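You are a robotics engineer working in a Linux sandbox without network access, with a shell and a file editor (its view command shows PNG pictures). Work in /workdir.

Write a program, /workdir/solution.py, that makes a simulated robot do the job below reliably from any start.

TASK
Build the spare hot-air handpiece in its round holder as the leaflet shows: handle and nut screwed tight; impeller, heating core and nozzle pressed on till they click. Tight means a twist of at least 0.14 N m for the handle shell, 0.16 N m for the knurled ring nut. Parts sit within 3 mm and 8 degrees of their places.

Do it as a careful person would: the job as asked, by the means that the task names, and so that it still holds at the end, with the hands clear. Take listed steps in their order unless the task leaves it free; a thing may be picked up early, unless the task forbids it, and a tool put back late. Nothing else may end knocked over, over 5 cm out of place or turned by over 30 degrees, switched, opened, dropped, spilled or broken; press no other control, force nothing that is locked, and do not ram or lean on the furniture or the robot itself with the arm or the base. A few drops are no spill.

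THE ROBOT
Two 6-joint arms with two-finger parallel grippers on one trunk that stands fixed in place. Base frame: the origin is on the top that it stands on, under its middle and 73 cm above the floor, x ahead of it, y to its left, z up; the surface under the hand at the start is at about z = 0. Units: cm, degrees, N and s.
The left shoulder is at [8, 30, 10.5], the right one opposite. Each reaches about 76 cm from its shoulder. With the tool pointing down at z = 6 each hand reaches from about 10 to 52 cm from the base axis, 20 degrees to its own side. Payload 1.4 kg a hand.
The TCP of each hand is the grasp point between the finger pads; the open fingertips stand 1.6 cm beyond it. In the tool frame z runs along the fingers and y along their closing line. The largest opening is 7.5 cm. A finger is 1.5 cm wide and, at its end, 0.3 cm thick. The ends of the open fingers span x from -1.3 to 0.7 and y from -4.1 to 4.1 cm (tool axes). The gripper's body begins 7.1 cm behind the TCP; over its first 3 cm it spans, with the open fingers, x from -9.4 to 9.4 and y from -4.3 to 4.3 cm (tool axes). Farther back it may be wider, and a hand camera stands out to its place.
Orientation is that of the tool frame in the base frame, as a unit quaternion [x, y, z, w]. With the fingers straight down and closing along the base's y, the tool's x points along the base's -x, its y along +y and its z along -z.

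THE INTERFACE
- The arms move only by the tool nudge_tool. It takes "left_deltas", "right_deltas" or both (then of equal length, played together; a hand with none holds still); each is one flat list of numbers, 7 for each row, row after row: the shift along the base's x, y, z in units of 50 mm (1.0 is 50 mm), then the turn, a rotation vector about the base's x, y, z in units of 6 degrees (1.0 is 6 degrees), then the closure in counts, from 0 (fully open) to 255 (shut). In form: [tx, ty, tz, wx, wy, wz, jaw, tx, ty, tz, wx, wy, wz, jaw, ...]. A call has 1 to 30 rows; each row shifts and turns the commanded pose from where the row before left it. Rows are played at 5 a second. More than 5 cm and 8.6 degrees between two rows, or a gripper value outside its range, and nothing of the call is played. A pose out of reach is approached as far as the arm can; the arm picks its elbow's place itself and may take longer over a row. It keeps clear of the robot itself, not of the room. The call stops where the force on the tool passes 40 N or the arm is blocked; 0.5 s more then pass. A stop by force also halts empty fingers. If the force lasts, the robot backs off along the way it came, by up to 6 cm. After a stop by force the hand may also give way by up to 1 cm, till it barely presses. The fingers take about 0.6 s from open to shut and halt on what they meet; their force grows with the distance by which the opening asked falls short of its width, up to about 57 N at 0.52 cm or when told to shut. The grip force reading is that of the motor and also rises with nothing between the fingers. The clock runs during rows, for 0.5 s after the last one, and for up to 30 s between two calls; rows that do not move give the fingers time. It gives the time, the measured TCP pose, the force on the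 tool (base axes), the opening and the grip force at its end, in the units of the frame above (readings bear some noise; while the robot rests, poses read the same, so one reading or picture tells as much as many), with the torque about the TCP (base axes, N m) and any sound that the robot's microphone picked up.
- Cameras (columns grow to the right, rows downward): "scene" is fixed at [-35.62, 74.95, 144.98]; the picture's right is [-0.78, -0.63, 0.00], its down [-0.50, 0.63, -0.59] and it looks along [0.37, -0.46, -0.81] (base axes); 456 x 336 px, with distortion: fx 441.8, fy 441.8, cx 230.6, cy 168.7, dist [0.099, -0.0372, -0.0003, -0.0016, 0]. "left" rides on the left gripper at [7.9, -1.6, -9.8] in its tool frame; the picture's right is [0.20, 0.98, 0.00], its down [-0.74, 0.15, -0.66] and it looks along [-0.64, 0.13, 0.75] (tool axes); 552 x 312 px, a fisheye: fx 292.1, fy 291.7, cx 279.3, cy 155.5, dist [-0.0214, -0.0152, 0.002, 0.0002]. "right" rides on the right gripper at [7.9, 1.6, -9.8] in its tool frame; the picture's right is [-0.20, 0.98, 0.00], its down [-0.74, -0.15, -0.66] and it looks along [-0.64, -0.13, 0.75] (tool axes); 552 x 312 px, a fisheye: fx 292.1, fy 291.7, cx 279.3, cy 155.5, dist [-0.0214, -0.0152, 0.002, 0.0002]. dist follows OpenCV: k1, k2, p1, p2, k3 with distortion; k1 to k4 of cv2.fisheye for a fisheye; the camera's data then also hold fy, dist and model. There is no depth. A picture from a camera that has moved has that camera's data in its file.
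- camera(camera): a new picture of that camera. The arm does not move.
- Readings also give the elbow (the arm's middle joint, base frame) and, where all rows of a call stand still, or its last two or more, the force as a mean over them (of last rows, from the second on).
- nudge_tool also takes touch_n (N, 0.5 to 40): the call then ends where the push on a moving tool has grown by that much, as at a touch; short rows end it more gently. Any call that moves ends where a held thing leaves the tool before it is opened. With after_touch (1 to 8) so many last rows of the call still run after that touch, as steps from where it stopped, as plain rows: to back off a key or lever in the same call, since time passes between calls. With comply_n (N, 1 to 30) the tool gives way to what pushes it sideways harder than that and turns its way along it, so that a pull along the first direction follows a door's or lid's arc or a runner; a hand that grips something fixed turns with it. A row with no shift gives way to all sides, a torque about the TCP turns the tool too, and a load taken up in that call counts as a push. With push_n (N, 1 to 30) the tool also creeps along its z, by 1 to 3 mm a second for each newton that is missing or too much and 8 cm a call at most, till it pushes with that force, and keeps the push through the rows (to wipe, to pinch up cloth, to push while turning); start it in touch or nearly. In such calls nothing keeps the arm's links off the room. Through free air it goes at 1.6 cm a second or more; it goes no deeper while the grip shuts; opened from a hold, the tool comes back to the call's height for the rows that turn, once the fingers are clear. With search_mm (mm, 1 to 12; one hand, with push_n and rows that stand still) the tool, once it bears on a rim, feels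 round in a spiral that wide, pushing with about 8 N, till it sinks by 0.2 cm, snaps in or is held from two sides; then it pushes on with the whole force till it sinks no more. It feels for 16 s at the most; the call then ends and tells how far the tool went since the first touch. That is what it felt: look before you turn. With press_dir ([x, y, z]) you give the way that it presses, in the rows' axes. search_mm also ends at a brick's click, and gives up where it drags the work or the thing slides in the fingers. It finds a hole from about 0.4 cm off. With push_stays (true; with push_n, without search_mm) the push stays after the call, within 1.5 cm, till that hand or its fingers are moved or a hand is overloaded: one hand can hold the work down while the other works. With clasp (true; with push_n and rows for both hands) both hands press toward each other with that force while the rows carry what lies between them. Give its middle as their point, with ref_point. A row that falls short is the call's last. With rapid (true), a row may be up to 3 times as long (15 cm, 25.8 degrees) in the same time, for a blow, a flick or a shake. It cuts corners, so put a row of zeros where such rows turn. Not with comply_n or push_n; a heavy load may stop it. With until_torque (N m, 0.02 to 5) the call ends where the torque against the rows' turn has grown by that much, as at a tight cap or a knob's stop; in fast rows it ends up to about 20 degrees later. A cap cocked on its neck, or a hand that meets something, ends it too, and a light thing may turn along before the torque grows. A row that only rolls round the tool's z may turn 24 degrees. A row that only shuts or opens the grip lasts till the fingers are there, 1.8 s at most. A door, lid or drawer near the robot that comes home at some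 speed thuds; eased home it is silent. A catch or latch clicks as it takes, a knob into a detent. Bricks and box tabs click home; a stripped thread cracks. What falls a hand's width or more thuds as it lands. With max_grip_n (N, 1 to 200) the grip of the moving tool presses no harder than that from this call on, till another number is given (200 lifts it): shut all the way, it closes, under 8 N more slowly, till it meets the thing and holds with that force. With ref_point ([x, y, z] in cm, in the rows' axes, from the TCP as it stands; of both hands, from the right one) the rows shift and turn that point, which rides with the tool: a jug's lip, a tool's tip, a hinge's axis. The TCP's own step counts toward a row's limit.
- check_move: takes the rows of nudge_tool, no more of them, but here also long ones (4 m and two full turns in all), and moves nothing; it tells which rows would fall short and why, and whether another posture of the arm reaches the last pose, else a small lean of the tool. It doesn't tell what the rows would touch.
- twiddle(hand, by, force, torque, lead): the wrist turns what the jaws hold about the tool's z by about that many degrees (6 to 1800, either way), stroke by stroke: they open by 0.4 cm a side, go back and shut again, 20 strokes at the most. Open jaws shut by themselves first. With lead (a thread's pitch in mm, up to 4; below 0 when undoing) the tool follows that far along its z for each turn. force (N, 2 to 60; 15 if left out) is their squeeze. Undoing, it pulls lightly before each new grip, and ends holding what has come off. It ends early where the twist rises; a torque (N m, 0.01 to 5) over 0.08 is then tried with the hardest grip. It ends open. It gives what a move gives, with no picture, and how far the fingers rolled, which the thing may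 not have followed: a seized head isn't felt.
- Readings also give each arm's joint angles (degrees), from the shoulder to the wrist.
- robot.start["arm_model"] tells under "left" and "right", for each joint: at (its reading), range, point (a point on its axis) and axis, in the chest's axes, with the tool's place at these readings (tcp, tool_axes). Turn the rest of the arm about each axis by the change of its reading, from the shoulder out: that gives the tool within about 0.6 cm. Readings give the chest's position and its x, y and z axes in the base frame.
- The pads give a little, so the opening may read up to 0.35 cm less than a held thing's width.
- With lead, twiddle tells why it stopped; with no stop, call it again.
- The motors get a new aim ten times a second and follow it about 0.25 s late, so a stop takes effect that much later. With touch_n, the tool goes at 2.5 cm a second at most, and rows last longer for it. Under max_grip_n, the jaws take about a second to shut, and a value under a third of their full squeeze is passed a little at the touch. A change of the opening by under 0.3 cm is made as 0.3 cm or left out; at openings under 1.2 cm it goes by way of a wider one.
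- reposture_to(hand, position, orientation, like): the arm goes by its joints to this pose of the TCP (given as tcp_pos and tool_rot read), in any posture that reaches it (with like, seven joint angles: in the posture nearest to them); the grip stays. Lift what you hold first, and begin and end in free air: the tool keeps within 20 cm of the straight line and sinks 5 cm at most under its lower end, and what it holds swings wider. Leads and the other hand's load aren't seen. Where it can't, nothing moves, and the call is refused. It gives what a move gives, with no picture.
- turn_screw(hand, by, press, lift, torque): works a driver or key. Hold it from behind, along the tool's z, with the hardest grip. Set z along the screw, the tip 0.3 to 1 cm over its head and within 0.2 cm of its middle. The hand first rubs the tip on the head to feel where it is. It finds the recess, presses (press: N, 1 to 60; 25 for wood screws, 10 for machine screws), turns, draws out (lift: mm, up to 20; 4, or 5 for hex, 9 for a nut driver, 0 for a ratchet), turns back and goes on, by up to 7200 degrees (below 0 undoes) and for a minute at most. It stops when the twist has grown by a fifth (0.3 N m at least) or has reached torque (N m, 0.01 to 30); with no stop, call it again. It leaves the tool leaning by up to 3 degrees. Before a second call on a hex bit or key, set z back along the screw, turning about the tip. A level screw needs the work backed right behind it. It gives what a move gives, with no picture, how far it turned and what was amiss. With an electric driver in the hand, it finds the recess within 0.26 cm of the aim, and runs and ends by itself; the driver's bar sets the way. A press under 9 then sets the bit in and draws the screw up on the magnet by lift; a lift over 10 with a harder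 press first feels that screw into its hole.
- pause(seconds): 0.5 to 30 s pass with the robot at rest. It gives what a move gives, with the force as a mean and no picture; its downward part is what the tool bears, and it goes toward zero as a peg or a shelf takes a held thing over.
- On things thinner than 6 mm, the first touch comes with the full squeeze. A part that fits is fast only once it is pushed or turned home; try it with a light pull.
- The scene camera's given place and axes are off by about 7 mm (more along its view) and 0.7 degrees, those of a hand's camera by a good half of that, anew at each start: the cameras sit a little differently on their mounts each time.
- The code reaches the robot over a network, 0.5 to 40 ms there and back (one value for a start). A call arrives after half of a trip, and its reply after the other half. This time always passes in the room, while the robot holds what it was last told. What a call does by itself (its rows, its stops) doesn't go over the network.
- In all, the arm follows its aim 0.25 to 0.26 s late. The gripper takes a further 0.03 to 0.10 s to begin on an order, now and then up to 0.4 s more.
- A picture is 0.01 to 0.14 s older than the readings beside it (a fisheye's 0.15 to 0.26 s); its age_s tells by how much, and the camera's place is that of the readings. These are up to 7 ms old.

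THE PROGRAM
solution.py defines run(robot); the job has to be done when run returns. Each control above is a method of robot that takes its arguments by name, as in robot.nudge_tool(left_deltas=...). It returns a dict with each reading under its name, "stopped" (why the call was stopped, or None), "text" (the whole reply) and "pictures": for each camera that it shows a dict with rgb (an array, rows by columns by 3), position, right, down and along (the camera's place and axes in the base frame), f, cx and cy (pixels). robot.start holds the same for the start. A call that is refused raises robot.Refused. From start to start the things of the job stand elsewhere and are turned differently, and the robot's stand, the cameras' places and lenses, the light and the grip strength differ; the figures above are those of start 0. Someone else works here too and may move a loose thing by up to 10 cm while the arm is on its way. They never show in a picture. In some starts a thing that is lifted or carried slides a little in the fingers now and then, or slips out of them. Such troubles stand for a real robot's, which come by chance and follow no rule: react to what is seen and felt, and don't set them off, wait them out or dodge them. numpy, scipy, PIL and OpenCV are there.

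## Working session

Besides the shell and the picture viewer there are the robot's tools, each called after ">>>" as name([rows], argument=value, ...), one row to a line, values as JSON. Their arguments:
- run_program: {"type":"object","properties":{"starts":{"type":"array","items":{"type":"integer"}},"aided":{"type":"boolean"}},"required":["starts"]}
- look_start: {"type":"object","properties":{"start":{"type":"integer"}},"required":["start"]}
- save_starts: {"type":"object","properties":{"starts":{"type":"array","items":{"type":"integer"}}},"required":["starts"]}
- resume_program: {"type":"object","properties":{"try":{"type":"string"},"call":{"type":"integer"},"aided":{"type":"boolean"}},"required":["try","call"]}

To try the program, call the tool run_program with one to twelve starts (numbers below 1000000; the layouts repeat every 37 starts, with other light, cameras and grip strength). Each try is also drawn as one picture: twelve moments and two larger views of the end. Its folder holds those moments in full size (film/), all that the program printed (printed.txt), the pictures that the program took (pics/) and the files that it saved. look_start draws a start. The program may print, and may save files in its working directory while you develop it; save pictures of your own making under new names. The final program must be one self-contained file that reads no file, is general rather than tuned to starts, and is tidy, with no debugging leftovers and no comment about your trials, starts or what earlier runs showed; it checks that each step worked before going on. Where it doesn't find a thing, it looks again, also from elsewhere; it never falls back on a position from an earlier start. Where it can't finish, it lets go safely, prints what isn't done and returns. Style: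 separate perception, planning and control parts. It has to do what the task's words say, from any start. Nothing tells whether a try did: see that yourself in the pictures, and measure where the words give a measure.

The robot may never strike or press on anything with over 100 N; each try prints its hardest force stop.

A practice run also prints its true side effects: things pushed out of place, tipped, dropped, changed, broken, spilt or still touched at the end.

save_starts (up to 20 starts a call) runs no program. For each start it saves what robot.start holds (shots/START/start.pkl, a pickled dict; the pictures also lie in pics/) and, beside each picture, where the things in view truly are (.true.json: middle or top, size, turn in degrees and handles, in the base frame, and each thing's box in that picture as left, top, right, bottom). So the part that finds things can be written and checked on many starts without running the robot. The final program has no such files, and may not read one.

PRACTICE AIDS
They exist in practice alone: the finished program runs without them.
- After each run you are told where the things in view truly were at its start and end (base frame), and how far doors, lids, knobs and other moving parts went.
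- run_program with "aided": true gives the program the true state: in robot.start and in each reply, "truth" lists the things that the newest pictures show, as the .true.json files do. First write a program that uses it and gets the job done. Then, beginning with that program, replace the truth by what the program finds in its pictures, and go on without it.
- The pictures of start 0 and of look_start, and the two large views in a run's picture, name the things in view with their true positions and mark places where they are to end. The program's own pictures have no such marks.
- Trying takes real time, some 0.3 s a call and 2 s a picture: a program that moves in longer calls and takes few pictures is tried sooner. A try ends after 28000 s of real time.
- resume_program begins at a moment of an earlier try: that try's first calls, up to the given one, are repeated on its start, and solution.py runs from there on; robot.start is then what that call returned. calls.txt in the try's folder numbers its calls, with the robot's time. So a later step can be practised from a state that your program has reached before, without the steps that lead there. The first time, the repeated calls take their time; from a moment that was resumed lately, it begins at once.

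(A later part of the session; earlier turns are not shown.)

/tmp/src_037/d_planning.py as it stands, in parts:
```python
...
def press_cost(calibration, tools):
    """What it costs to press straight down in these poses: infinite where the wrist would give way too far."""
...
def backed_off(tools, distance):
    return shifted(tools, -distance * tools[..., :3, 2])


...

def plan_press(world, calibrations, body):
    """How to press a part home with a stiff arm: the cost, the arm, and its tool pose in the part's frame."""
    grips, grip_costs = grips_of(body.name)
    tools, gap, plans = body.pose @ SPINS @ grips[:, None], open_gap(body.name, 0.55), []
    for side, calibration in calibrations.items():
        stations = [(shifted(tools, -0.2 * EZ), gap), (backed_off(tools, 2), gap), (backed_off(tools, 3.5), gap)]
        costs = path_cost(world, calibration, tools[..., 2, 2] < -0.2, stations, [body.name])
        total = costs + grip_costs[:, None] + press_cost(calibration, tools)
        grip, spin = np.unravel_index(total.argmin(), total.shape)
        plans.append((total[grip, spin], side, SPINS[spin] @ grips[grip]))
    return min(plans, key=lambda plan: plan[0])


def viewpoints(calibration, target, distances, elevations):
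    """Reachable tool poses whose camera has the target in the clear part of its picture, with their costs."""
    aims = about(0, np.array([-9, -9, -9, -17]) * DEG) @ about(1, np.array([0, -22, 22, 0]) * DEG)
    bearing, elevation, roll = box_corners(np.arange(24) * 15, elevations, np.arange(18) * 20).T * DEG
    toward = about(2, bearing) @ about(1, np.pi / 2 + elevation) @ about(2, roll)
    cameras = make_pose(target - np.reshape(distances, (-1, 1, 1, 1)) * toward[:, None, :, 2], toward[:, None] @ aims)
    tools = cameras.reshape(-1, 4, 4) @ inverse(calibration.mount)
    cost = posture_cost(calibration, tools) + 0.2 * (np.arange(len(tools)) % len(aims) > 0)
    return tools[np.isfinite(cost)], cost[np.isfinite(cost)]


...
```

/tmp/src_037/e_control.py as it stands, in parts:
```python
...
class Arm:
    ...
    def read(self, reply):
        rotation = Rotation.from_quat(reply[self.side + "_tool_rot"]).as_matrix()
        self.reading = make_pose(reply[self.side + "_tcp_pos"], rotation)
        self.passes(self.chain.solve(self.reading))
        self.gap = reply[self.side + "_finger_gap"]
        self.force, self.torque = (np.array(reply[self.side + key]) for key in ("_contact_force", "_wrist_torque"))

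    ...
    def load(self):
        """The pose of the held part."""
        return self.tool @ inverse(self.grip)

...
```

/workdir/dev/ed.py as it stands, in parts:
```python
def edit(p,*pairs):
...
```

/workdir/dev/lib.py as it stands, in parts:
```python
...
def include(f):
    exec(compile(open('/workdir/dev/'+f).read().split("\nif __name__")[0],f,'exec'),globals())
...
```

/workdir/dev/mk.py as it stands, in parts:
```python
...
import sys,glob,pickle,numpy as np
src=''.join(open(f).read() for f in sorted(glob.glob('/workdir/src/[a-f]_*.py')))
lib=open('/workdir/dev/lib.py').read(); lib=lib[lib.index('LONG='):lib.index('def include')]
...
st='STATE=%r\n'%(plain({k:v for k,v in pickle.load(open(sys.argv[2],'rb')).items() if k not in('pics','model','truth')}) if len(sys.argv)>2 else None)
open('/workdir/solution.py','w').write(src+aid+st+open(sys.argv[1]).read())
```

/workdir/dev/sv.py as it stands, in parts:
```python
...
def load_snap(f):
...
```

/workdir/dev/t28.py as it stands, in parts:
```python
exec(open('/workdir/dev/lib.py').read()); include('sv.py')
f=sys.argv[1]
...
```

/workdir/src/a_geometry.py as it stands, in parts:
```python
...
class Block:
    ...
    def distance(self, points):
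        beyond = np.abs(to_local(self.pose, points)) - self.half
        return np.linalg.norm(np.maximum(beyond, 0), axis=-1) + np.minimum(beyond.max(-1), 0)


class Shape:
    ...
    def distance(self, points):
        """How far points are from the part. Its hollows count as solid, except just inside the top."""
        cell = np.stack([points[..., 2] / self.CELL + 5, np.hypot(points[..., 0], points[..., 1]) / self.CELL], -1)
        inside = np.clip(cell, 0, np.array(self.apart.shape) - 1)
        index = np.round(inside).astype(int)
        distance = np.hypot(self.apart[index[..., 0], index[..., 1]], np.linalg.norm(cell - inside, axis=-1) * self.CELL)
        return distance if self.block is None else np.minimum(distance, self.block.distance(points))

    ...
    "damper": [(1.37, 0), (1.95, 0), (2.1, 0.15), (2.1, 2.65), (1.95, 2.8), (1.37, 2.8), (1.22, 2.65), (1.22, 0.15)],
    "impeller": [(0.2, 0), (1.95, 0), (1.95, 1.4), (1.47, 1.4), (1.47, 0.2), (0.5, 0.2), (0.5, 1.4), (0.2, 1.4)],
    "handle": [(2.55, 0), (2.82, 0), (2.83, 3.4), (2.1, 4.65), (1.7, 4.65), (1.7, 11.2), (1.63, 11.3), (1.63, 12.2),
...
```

```bash
cd /workdir; export OMP_NUM_THREADS=1 OPENBLAS_NUM_THREADS=1; cat > /tmp/e.py <<'E'
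exec(open('dev/ed.py').read())
edit('d_planning.py',('''        total = costs + grip_costs[:, None] + press_cost(calibration, tools)
''','''        too_deep = body.distance(backed_off(tools, 2)[..., :3, 3]) < 0.3  # the fingers do not come free by backing off
        total = costs + grip_costs[:, None] + press_cost(calibration, tools) + 4 * too_deep
'''))
E
python /tmp/e.py
cat > /tmp/t.py <<'E'
exec(open('/workdir/dev/lib.py').read()); include('sv.py')
new=plan_press
src=open('/tmp/src_037/d_planning.py').read(); i=src.index('def plan_press'); exec(src[i:src.index('def viewpoints')]); old=plan_press
for f in sorted(glob.glob('runs/038_start*/s*_take_*')):
    st=pickle.load(open(f,'rb')); n=st['body'][0]
    if n in st['built'] and n in ('impeller','core','nozzle'):
        st,cal,pics,W=load_snap(f); a,b=old(W,cal,W.built[n]),new(W,cal,W.built[n]); print(f[9:],round(a[0],1),round(b[0],1),np.allclose(a[2],b[2]))
st,cal,pics,W=load_snap('runs/039_start81/s0743*'); a,b=old(W,cal,W.built['barrel']),new(W,cal,W.built['barrel']); print(a[0],a[2][:3,2:].T,b[0],b[2][:3,2:].T)
E
python /tmp/t.py; sed -n 1,72p src/a_geometry.py
```

```text
start51/s0570_take_core.pkl 5.1 5.1 True
start54/s0505_take_core.pkl 5.3 5.3 True
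start55/s0492_take_core.pkl 5.2 5.2 True
start56/s0526_take_core.pkl 4.3 4.3 True
start74/s0532_take_core.pkl 5.2 5.2 True
start76/s0504_take_core.pkl 4.2 4.2 True
start77/s0492_take_core.pkl 4.4 4.4 True
start79/s0517_take_core.pkl 5.5 5.5 True
start85/s0556_take_core.pkl 4.7 4.7 True
3.73543089433584 [[-0.15  0.09 -0.98]
 [ 0.19 -0.11  2.06]] 4.827964726967377 [[-0.3   0.17 -0.94]
 [ 0.37 -0.21  6.08]]
"""Builds the spare hot-air handpiece in its holder, step by step as the leaflet shows.

The file has four parts: geometry (the robot and the parts), perception, planning and control.
Lengths are in cm, angles in radians unless a name says otherwise, poses are 4 x 4 matrices in the base frame.
"""
import contextlib
import functools
import itertools
from collections import namedtuple

import cv2
import numpy as np
from scipy.optimize import least_squares
from scipy.spatial import ConvexHull
from scipy.spatial.transform import Rotation

# ======================================================================================================================
# Geometry: poses, the arms, the hands and the parts
# ======================================================================================================================

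DEG = np.pi / 180
EX, EY, EZ = np.eye(3)
SIDES = ("left", "right")


def unit(v):
    return v / (np.linalg.norm(v, axis=-1, keepdims=True) + 1e-12)


def wrap(angle):
    return (angle + np.pi) % (2 * np.pi) - np.pi


def heading(angle):
    return np.stack([np.cos(angle), np.sin(angle), np.zeros_like(angle, dtype=float)], -1)


def azimuth(v):
    return np.arctan2(v[..., 1], v[..., 0])


def turn(rotvec):
    return Rotation.from_rotvec(rotvec).as_matrix()


def rotvec_of(matrix):
    return Rotation.from_matrix(matrix).as_rotvec()


def about(axis, angle):
    """Rotation matrices about a base axis (0, 1 or 2), for one angle or many."""
    i, j = (axis + 1) % 3, (axis + 2) % 3
    m = np.zeros(np.shape(angle) + (3, 3))
    m[..., axis, axis] = 1
    m[..., i, i] = m[..., j, j] = np.cos(angle)
    m[..., j, i] = np.sin(angle)
    m[..., i, j] = -m[..., j, i]
    return m


def make_pose(position=(0, 0, 0), rotation=np.eye(3)):
    position, rotation = np.asarray(position, float), np.asarray(rotation, float)
    pose = np.zeros(np.broadcast_shapes(position.shape[:-1], rotation.shape[:-2]) + (4, 4))
    pose[..., :3, :3], pose[..., :3, 3], pose[..., 3, 3] = rotation, position, 1
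    return pose


def inverse(pose):
    back = np.swapaxes(pose[..., :3, :3], -1, -2)
    return make_pose(-(back @ pose[..., :3, 3:])[..., 0], back)
```

```bash
cd /workdir; cat > dev/fin.py <<'E'
import glob,re,ast,collections
src=''.join(open(f).read() for f in sorted(glob.glob('/workdir/src/[a-f]_*.py')))
src=''.join(l for l in src.splitlines(True) if '#DEV' not in l)
src=re.sub(r'\n\n\n(    def |    @)',r'\n\n\1',src)
src=re.sub(r'\n{4,}','\n\n\n',src)
open('/workdir/solution.py','w').write(src)
tree=ast.parse(src)
loads=collections.Counter([n.id for n in ast.walk(tree) if isinstance(n,ast.Name) and isinstance(n.ctx,ast.Load)]+[n.attr for n in ast.walk(tree) if isinstance(n,ast.Attribute) and isinstance(n.ctx,ast.Load)])
for n in ast.walk(tree):
    if isinstance(n,(ast.FunctionDef,ast.ClassDef)) and not loads[n.name] and not n.name.startswith('__'): print('unused def',n.name)
    if isinstance(n,ast.Attribute) and isinstance(n.ctx,ast.Store) and not loads[n.attr]: print('unused attr',n.attr)
    if isinstance(n,ast.FunctionDef):
        used={x.id for x in ast.walk(n) if isinstance(x,ast.Name) and isinstance(x.ctx,ast.Load)}
        for x in ast.walk(n):
            if isinstance(x,ast.Name) and isinstance(x.ctx,ast.Store) and x.id not in used and x.id!='_': print('unused var',n.name,x.id)
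        for a in n.args.args:
            if a.arg not in used and a.arg!='self': print('unused arg',n.name,a.arg)
for n in tree.body+[m for c in tree.body if isinstance(c,ast.ClassDef) for m in c.body]:
    if isinstance(n,ast.Assign):
        for x in ast.walk(n):
            if isinstance(x,ast.Name) and isinstance(x.ctx,ast.Store) and not loads[x.id]: print('unused const',x.id)
L=src.split('\n'); print(len(L),'lines; longest',max(map(len,L)),'; over 130:',sum(len(l)>130 for l in L),'; over 120:',sum(len(l)>120 for l in L))
E
python dev/fin.py; grep -n "#" solution.py | grep -v "====" | cut -c1-200; grep -n "print(" solution.py
```

```text
unused arg holder_marks eye
unused def on_level
unused def covariance
unused var residuals sine
2749 lines; longest 140 ; over 130: 10 ; over 120: 99
18:# Geometry: poses, the arms, the hands and the parts
116:    STIFFNESS = np.array([8000, 8000, 8000, 1000, 1000, 1000.0])  # N cm per radian that the command is ahead
225:# A finger in tool axes, with y counted outward from its pad.
449:# Perception: pictures, the fit of outlines to their edges, and the arms' calibration
566:        self.smooth = cv2.GaussianBlur(self.rgb.astype(np.uint16) * 256, (0, 0), 0.6)  # in 256ths of a level
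1284:# Planning: the leaflet's steps, grips, viewpoints and routes
1287:# Heights of a part's foot: at its mouth it begins to slide on or into its guide, at its rest it stops by itself,
1288:# and at its seat it is home.
1306:# The stretch of each part's height where the pads may take it.
1314:# An arm, its grip, how it comes at the part, and where it brings it. early is None for a relay on the bench,
1315:# else how far above its rest on the stack the part is let go.
1332:        self.leaning = False  # whether the stack was seen to lean in its holder
1333:        self.mishaps = []  # the arms and tool poses with which the present step has gone wrong
1414:# The robot keeps its hands out of these rounded boxes: the arms' footings, the trunk, and the other arm where it rises.
1779:        too_deep = body.distance(backed_off(tools, 2)[..., :3, 3]) < 0.3  # the fingers do not come free by backing off
1916:# The first look round, for the left arm: each pass has the base joint's stations and the other five joints (degrees).
1951:# Control: the arms, and the job done with them
1966:TROUBLES = (Setback, ValueError, IndexError, cv2.error)  # the latter come of pictures or postures that give nothing to work on
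1980:        self.jaw, self.opening, self.bias = 0.0, OPEN_GAP, np.zeros(6)  # bias: how far the calibration is off hereabouts
1981:        self.held, self.grip, self.engaged = None, None, False  # engaged: the fingers are round a part, or on their way there
2153:        self.missing = {}  # the parts that are lost from sight, each with the place where it was last, if there is one
2298:# The pads slip before a thread is harmed under the screwing grip. The last turn is slow, with a firmer one.
2300:# Where to try next, as twists from the place seen, when a part lands on a rim.
2309:    intent = None  # the arm that was last sent to work somewhere, and its tool pose there
2666:        if step.name in self.missing:  # nowhere on the bench, so the stack is the place to look
2574:            print(f"Stopped, as {setback}. Not done:", ", ".join(step.name for step in STEPS[len(self.done):]))
2593:                print(f"Trying again, as {setback}.")
```

```bash
cd /workdir; sed -n 81,267p src/a_geometry.py; sed -n 366,392p src/a_geometry.py; sed -n 433,450p src/a_geometry.py
```

```text
def shifted(pose, shift):
    return make_pose(pose[..., :3, 3] + shift, pose[..., :3, :3])


def nudged(pose, twist):
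    """The pose shifted by twist[:3] and turned about its own origin by twist[3:], both in base axes."""
    return make_pose(pose[:3, 3] + twist[:3], turn(twist[3:]) @ pose[:3, :3])


def twist_between(a, b):
    return np.r_[b[:3, 3] - a[:3, 3], rotvec_of(b[:3, :3] @ a[:3, :3].T)]


def swing(a, b):
    """The smallest rotation that takes the unit vector a to b."""
    axis = np.cross(a, b)
    if np.linalg.norm(axis) < 1e-9:
        return np.eye(3) if a @ b > 0 else turn(np.pi * unit(np.cross(a, [0.3, 0.9, 0.1])))
    return turn(unit(axis) * np.arctan2(np.linalg.norm(axis), a @ b))


def angle_between(a, b):
    return np.arccos(np.clip(unit(a) @ unit(b), -1, 1))


TOOL_DOWN = np.diag([-1.0, 1.0, -1.0])
SPINS = make_pose(rotation=about(2, np.arange(24) * 15 * DEG))


class Chain:
    """One arm as its motors see it: a base turn, three parallel pitch joints, a sideways tilt and a roll."""

    USED = [0, 1, 3, 4, 5, 6]
    ZERO_DEG = np.array([0, 0, 90, 90, 90, 0.0])
    AXES = np.array([EZ, EY, EY, EY, EX, EZ])
    STIFFNESS = np.array([8000, 8000, 8000, 1000, 1000, 1000.0])  # N cm per radian that the command is ahead

    def __init__(self, model, chest):
        points, axes = np.array(model["point"])[self.USED] + chest, unit(np.array(model["axis"])[self.USED])
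        tcp = np.array(model["tcp"]) + chest
        for i, angle in enumerate((self.ZERO_DEG - np.array(model["at"])[self.USED]) * DEG):
            r = turn(axes[i] * angle)
            points[i + 1:], axes[i + 1:] = (points[i + 1:] - points[i]) @ r.T + points[i], axes[i + 1:] @ r.T
            tcp = r @ (tcp - points[i]) + points[i]
        sign = np.sign((axes * self.AXES).sum(1))
        self.limits = np.sort(sign[:, None] * (np.array(model["range"])[self.USED] - self.ZERO_DEG[:, None]), 1) * DEG
        self.base = points[0] * [1, 1, 0]
        wrist = np.array([points[3, 0], 0, points[4, 2]])
        flat = [1, 0, 1]
        self.links = np.diff([self.base * flat, points[1] * flat, points[2] * flat, points[3] * flat, wrist, wrist,
                              tcp * flat], axis=0)

    def frames(self, q):
        """The frames that the six joints carry, and the tool's pose last; shape (..., 7, 4, 4)."""
        q = np.asarray(q)
        rotation, position, out = np.eye(3), self.base, []
        for i, axis in enumerate((2, 1, 1, 1, 0, 2)):
            rotation = rotation @ about(axis, q[..., i])
            out.append(make_pose(position, rotation))
            position = position + rotation @ self.links[i]
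        return np.stack(out + [make_pose(position, rotation @ TOOL_DOWN)], -3)

    def tool(self, q):
        return self.frames(q)[..., 6, :, :]

    @classmethod
    def axes_of(cls, frames):
        return (frames[..., :6, :3, :3] @ cls.AXES[..., None])[..., 0]

    def levers(self, q, point):
        """The lever about each joint of a downward force at a point (tool axes)."""
        frames = self.frames(q)
        arms = to_world(frames[..., 6, :, :], np.atleast_2d(point)) - frames[..., :6, :3, 3]
        return (np.cross(arms, -EZ) * self.axes_of(frames)).sum(-1)

    def softness(self, q, point):
        """How far below a point (tool axes) the command has to be for each newton that it presses down with."""
        return (self.levers(q, point) ** 2 / self.STIFFNESS).sum(-1)

    def solve(self, pose):
        """Joint angles for tool poses; a pose beyond the arm's length gives a straight elbow."""
        rotation = pose[..., :3, :3] @ TOOL_DOWN
        wrist = pose[..., :3, 3] - rotation @ self.links[5] - self.base
        q1 = azimuth(wrist)
        m = about(2, -q1) @ rotation
        pitch = np.arctan2(m[..., 0, 2], m[..., 2, 2])
        q5, q6 = np.arcsin(np.clip(-m[..., 1, 2], -1, 1)), np.arctan2(m[..., 1, 0], m[..., 1, 1])
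        x = np.hypot(wrist[..., 0], wrist[..., 1]) - self.links[0, 0] - self.links[3, 2] * np.sin(pitch)
        z = wrist[..., 2] - self.links[0, 2] - self.links[3, 2] * np.cos(pitch)
        upper, fore = np.linalg.norm(self.links[1:3], axis=1)
        lean_upper, lean_fore = np.arctan2(self.links[1:3, 0], self.links[1:3, 2])
        bend = np.arccos(np.clip((x * x + z * z - upper ** 2 - fore ** 2) / (2 * upper * fore), -1, 1))
        q2 = np.arctan2(x, z) - np.arctan2(fore * np.sin(bend), upper + fore * np.cos(bend)) - lean_upper
        q3 = bend + lean_upper - lean_fore
        return np.stack([q1, q2, q3, wrap(pitch - q2 - q3), q5, q6], -1)

    def room(self, q):
        """How far the joint nearest to an end of its range is from it; a nearly straight elbow counts as an end."""
        low = np.maximum(self.limits[:, 0], [-np.inf, -np.inf, -62 * DEG, -np.inf, -np.inf, -np.inf])
        return np.minimum(q - low, self.limits[:, 1] - q).min(-1)


LINK_RADIUS = 3.6


def link_spheres(frames):
    """The middles of spheres (of LINK_RADIUS) along an arm, from its base to its wrist and the motor in front of that."""
    joints, spheres = frames[..., :5, :3, 3], []
    for i, count in enumerate((3, 5, 5, 3)):
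        share = np.linspace(0, 1, count + 1)[1:, None]
        spheres.append(joints[..., i:i + 1, :] * (1 - share) + joints[..., i + 1:i + 2, :] * share)
    return np.concatenate(spheres + [to_world(frames[..., 4, :, :], np.outer((3.6, 7.2), EX))], -2)


def box_corners(x, y, z):
    return np.array(list(itertools.product(x, y, z)), float)


class Hull:
    """A convex piece of the hand: its faces hide things, points on its skin are checked for collisions."""

    def __init__(self, corners, spacing):
        self.corners = np.array(corners, float)
        hull = ConvexHull(self.corners)
        self.planes = np.unique(hull.equations.round(5), axis=0)
        skin = []
        for triangle in self.corners[hull.simplices]:
            n = int(np.ceil(np.linalg.norm(triangle - np.roll(triangle, 1, 0), axis=1).max() / (spacing / 2)))
            weights = np.array([(i, j, n - i - j) for i in range(n + 1) for j in range(n + 1 - i)]) / n
            skin.extend(weights @ triangle)
        kept = self.corners
        for point in skin:
            if np.linalg.norm(kept - point, axis=1).min() > spacing * 0.8:
                kept = np.vstack([kept, point])
        self.skin = kept

    def hides(self, eye, points, margin):
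        """Whether the straight lines from the eye, or each from its eye, to the points pass through the hull, grown by margin."""
        at_eye = eye @ self.planes[:, :3].T + self.planes[:, 3] - margin
        rate = (points - eye) @ self.planes[:, :3].T
        cross = -at_eye / np.where(np.abs(rate) < 1e-9, 1e-9, rate)
        return np.where(rate < 0, cross, 0).max(1) < np.minimum(np.where(rate >= 0, cross, 1).min(1), 1)


# A finger in tool axes, with y counted outward from its pad.
FINGER_TIP = Hull([(0.58, 0, 1.58), (-0.67, 0, 1.55), (0.62, 0.24, 1.6), (-0.67, 0.24, 1.55), (0.58, 0.1, -1),
                   (0.6, 0.72, -1), (-2.85, 0.1, -1), (-2.85, 0.72, -1)], 0.5)
FINGER_ROOT = Hull([(0.58, 0.1, -1), (0.6, 0.72, -1), (-2.85, 0.1, -1), (-2.85, 0.72, -1), (0.7, 2.25, -4.9),
                    (-6.3, 2.25, -4.9), (0.7, 2.5, -7.2), (0.6, 0.3, -7.2), (-8.6, 0.3, -7.2), (-8.6, 2.5, -7.2)], 1.3)
FINGER_EDGES = {"outer": [((0.66, 0.21, 1.6), (0.6, 0.715, -1.0)), ((0.6, 0.715, -1.0), (0.68, 2.23, -4.9))],
                "far": [((-0.67, -0.025, 1.51), (-5.17, 0.19, -3.7)), ((0.54, -0.03, 1.55), (-0.67, -0.025, 1.51))],
                "near": [((0.54, -0.03, 1.55), (0.515, 0.3, -5.3))]}
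HAND_BODY = Hull(box_corners((-9.4, 0.9), (-4.6, 4.6), (-6.6, -10)), 2.0)
HAND_WRIST = Hull([(3.1 * np.cos(a) - 4.4, 3.1 * np.sin(a), z) for a in np.arange(8) * np.pi / 4 for z in (-9, -20)], 2.5)
CAMERA_HEAD = {side: Hull(box_corners((6.6, 9.8), (y - 1.9, y + 1.9), (-8.6, -12.6)), 1.8)
               for side, y in zip(SIDES, (-1.6, 1.6))}
CAMERA_STALK = Hull(box_corners((-2, 8), (-1, 1), (-10.6, -12.6)), 2.0)
CAMERA_MOUNT = {side: make_pose((7.865, -1.643 * s, -9.813), Rotation.from_matrix(
    [[0.203 * s, -0.7387, -0.6428], [0.9792, 0.1528 * s, 0.1336 * s], [-0.0005 * s, -0.6565, 0.7543]]).as_matrix())
    for side, s in zip(SIDES, (1, -1))}
OPEN_GAP = 7.5


def finger_frames(gap):
    """From a finger's own axes to the tool's; the second finger is the mirror image of the first."""
    return [make_pose((0, s * gap / 2, 0), np.diag([1, s, 1])) for s in (1, -1)]


class Block:
    """A box, given by the pose of its middle and its half sizes."""

    def __init__(self, pose, half):
        self.pose, self.half = pose, np.array(half, float)
        self.bounds = pose[:3, 3] + np.outer((-1, 1), np.abs(pose[:3, :3]) @ self.half)

    def distance(self, points):
        beyond = np.abs(to_local(self.pose, points)) - self.half
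        return np.linalg.norm(np.maximum(beyond, 0), axis=-1) + np.minimum(beyond.max(-1), 0)


class Shape:
    """A solid of revolution about z, from a profile of (radius, height) corners.

    A part that is not quite round has a block on it, and marks: a function that gives its further edges for an eye.
    """

    CELL = 0.02
PLATE_HALF, PLATE_TOP, BOLT_OFFSET, BOLT_RADIUS = 5.2, 0.8, 4.2, 0.42
BOLTS = box_corners((-BOLT_OFFSET, BOLT_OFFSET), (-BOLT_OFFSET, BOLT_OFFSET), (PLATE_TOP + 0.03,))


def holder_marks(eye):
    """Points and tangents on the edges of the holder's plate and of its four bolt heads, the same for any eye."""
    along = np.arange(-4.2, 4.21, 0.2)[:, None]
    spokes, sides = heading(np.arange(15) * 2 * np.pi / 15), heading(np.arange(4) * np.pi / 2)
    quarter = about(2, np.pi / 2)
    points = [PLATE_HALF * s + along * (quarter @ s) + PLATE_TOP * EZ for s in sides]
    tangents = [np.tile(quarter @ s, (len(along), 1)) for s in sides]
    return (np.vstack(points + [bolt + BOLT_RADIUS * spokes for bolt in BOLTS]),
            np.vstack(tangents + [spokes @ quarter.T] * 4))


STUB_HEIGHT, STUB_RADIUS = 1.2, 0.52


def stub_marks(eye):
    """Points and tangents on the two sides of the drum's round cable stub."""
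    axis = box_corners(np.arange(2.9, 4.2, 0.1), [0], [STUB_HEIGHT])
    across = STUB_RADIUS * unit(np.cross(EX, eye - axis[0]))
    return np.vstack([axis + across, axis - across]), np.tile(EX, (2 * len(axis), 1))


PROFILES = {
    "holder": [(2.7, 0.8), (3.38, 0.8), (3.38, 2.8), (2.9, 2.8), (2.7, 2.58)],
    return points[points[:, 2].argmin()]


def settled(name, pose):
    """The pose that a part tips into when it is let go just above the bench."""
    tilt = angle_between(pose[:3, 2], EZ)
    tilt = 0 if tilt < 45 * DEG else np.pi if tilt > 150 * DEG else lying_tilt(name)
    pivot, axis = lowest_point(name, pose), np.sin(tilt) * heading(azimuth(pose[:3, 2])) + np.cos(tilt) * EZ
    pose = make_pose(pivot, swing(pose[:3, 2], axis)) @ make_pose(-pivot) @ pose
    return shifted(pose, -lowest_point(name, pose)[2] * EZ)


LEAFLET_HALF, LEAFLET_LEAN, TRAY_HALF = np.array([4.0, 21, 14.85]), 27 * DEG, np.array([4.0, 5, 0.9])
```

```bash
cd /workdir; awk 'length>126 && !/#DEV/ {print FILENAME":"FNR": "$0}' src/*.py
```

```text
src/a_geometry.py:218:         """Whether the straight lines from the eye, or each from its eye, to the points pass through the hull, grown by margin."""
src/b_perception.py:249:             if other is not body and seen.any() and angle_between(other.middle - picture.eye, body.middle - picture.eye) < span:
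src/b_perception.py:345:         normal = Normal([(c, len(c.values)) for c in calibrations] + [(x, 6) for x in list(free) + list(pictures) * (play > 0)])
src/b_perception.py:367:         scales = [picture.focal / np.linalg.norm(outline.place()[0] - picture.eye, axis=1, keepdims=True) for outline in outlines]
src/c_search.py:100:             target = total[max(-dy, 0):max(rows - dy, 0), max(-dx, 0):max(columns - dx, 0)][:rows - abs(dy), :columns - abs(dx)]
src/c_search.py:126:     headings = np.arange(0, 360, 10 if shape.height < 9 else 6) if np.sin(tilt) > 0.1 else range(0, 90, 5) if name == "holder" else [0]
src/c_search.py:166:     rests += [(lying_tilt(name) + sign * PLATE_TOP / (0.75 * SHAPES[name].height), 0.06) for sign in (1, -1) if name in TOPPLING]
src/c_search.py:249:     return (a.distance(to_world(b.pose, b.shape.bulk * (0.7, 0.7, 1))) < 0.15).mean() > 0.1 or np.linalg.norm(a.middle - b.middle) < 1.5
src/c_search.py:352:     paper = np.clip(1.3 - np.linalg.norm((colours - white)[..., 1:], axis=2) / 0.25, 0, 1) * (colours[..., 0] > white[0] - 0.3)
src/c_search.py:363:         leaflets.append(Block(make_pose((xs[i], ys[j], 0), rotation) @ make_pose(LEAFLET_HALF * (1, 0, 1)), LEAFLET_HALF + (0.5, 1.2, 0.5)))
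src/c_search.py:372:     responses, poses = chart.peaks(make_pose(rotation=about(2, np.arange(0, 180, 5) * DEG)), np.vstack(corners + share * sides),
src/d_planning.py:67:         self.built[step.name] = body.expect([0.03, 0.03, 0.04], 0.25 * DEG, 2 * DEG if step.name == "drum" else 1e-3, parent=guide)
src/d_planning.py:96:                 pieces += [(half, need) for half in np.array_split(points[points[:, np.ptp(points, axis=0).argmax()].argsort()], 2)]
src/d_planning.py:145:     pieces = [(to_world(frame, points), 0.8) for frame in finger_frames(gap) for points in (FINGER_TIP.corners, FINGER_ROOT.skin[::3])]
src/d_planning.py:147:     return np.vstack([points for points, _ in pieces]), np.concatenate([np.full(len(points), room) for points, room in pieces])
src/d_planning.py:190:     """What it costs to have the hand at these poses: infinite where the arm is in touch with something, nothing in the open."""
src/d_planning.py:281:         costs.append(extra + bench_costs(world, calibration, name, tools, gap, mask & (np.min(costs or [np.inf], 0) > extra + 2)))
src/d_planning.py:320:         stations = [(low, width), (shifted(low, -0.25 * EZ), gap), (backed_off(low, 2), gap), (backed_off(low, BACK_OFF), gap),
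src/d_planning.py:370:         leaning = [resting(name, lean * DEG) for lean in (10, -10, 20, -20, 30, -30)] if name == "nozzle" and not lying else []
src/d_planning.py:455:     """Tool poses, best first, with which a part that is held with this grip can be set down on the bench, or just above it."""
src/d_planning.py:527:     return np.minimum(room, arms_apart(np.concatenate([link_spheres(frames), hand_spheres(tools, calibration.side)], 1), other) - 1.8)
src/d_planning.py:548:     q = calibration.solve(make_pose(tools[:, :3, 3] + size * shift, turn(size * lean * np.cross(outward, EZ)) @ tools[:, :3, :3]))
src/e_control.py:19: TROUBLES = (Setback, ValueError, IndexError, cv2.error)  # the latter come of pictures or postures that give nothing to work on
src/e_control.py:96:             rows = [float(x) for twist in twists[first:first + 30] for x in (*twist[:3] / 5, *twist[3:] / (6 * DEG), self.jaw)]
src/e_control.py:123:             return dense[min(way(dense, self.motors).argmin() + 12, len(dense) - 1)] if way(self.motors, dense[-1]) > 3 else None
src/e_control.py:153:             if np.linalg.norm(miss) < tolerance and np.linalg.norm(twist_between(now, tool)[3:]) < 0.5 * DEG + 4 * DEG * tolerance:
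src/f_job.py:77:         points = rings(self.world.built["holder"].at(height), width_of(step.name) / 2, np.r_[-1.2, np.linspace(0, min(shape.height, 5), 3)])
src/f_job.py:117:                      if np.linalg.norm(view.eye - body.middle) < 38 and not view.hidden_by_links(body.middle[None], 5.5).any()]
src/f_job.py:286:             sight, low = unit(part.middle - pictures[1].eye), self.aim(arm, step, self.world.built[step.guide].pose, step.rest)
src/f_job.py:358:             if height < step.rest + early + np.clip((step.mouth - step.rest - early) / 2, 0.25, 0.4) and not aside or jams == 2:
src/f_job.py:475:         """Sets down what a hand holds, or leaves it on its guide, or opens the hand and takes it back from what it has met."""
src/f_job.py:536:                 if Transfers(world_at(self.world, later), self.rig.calibrations, later.name).to_stack(later).cost > 2 * RELAY_COST + 4:
```

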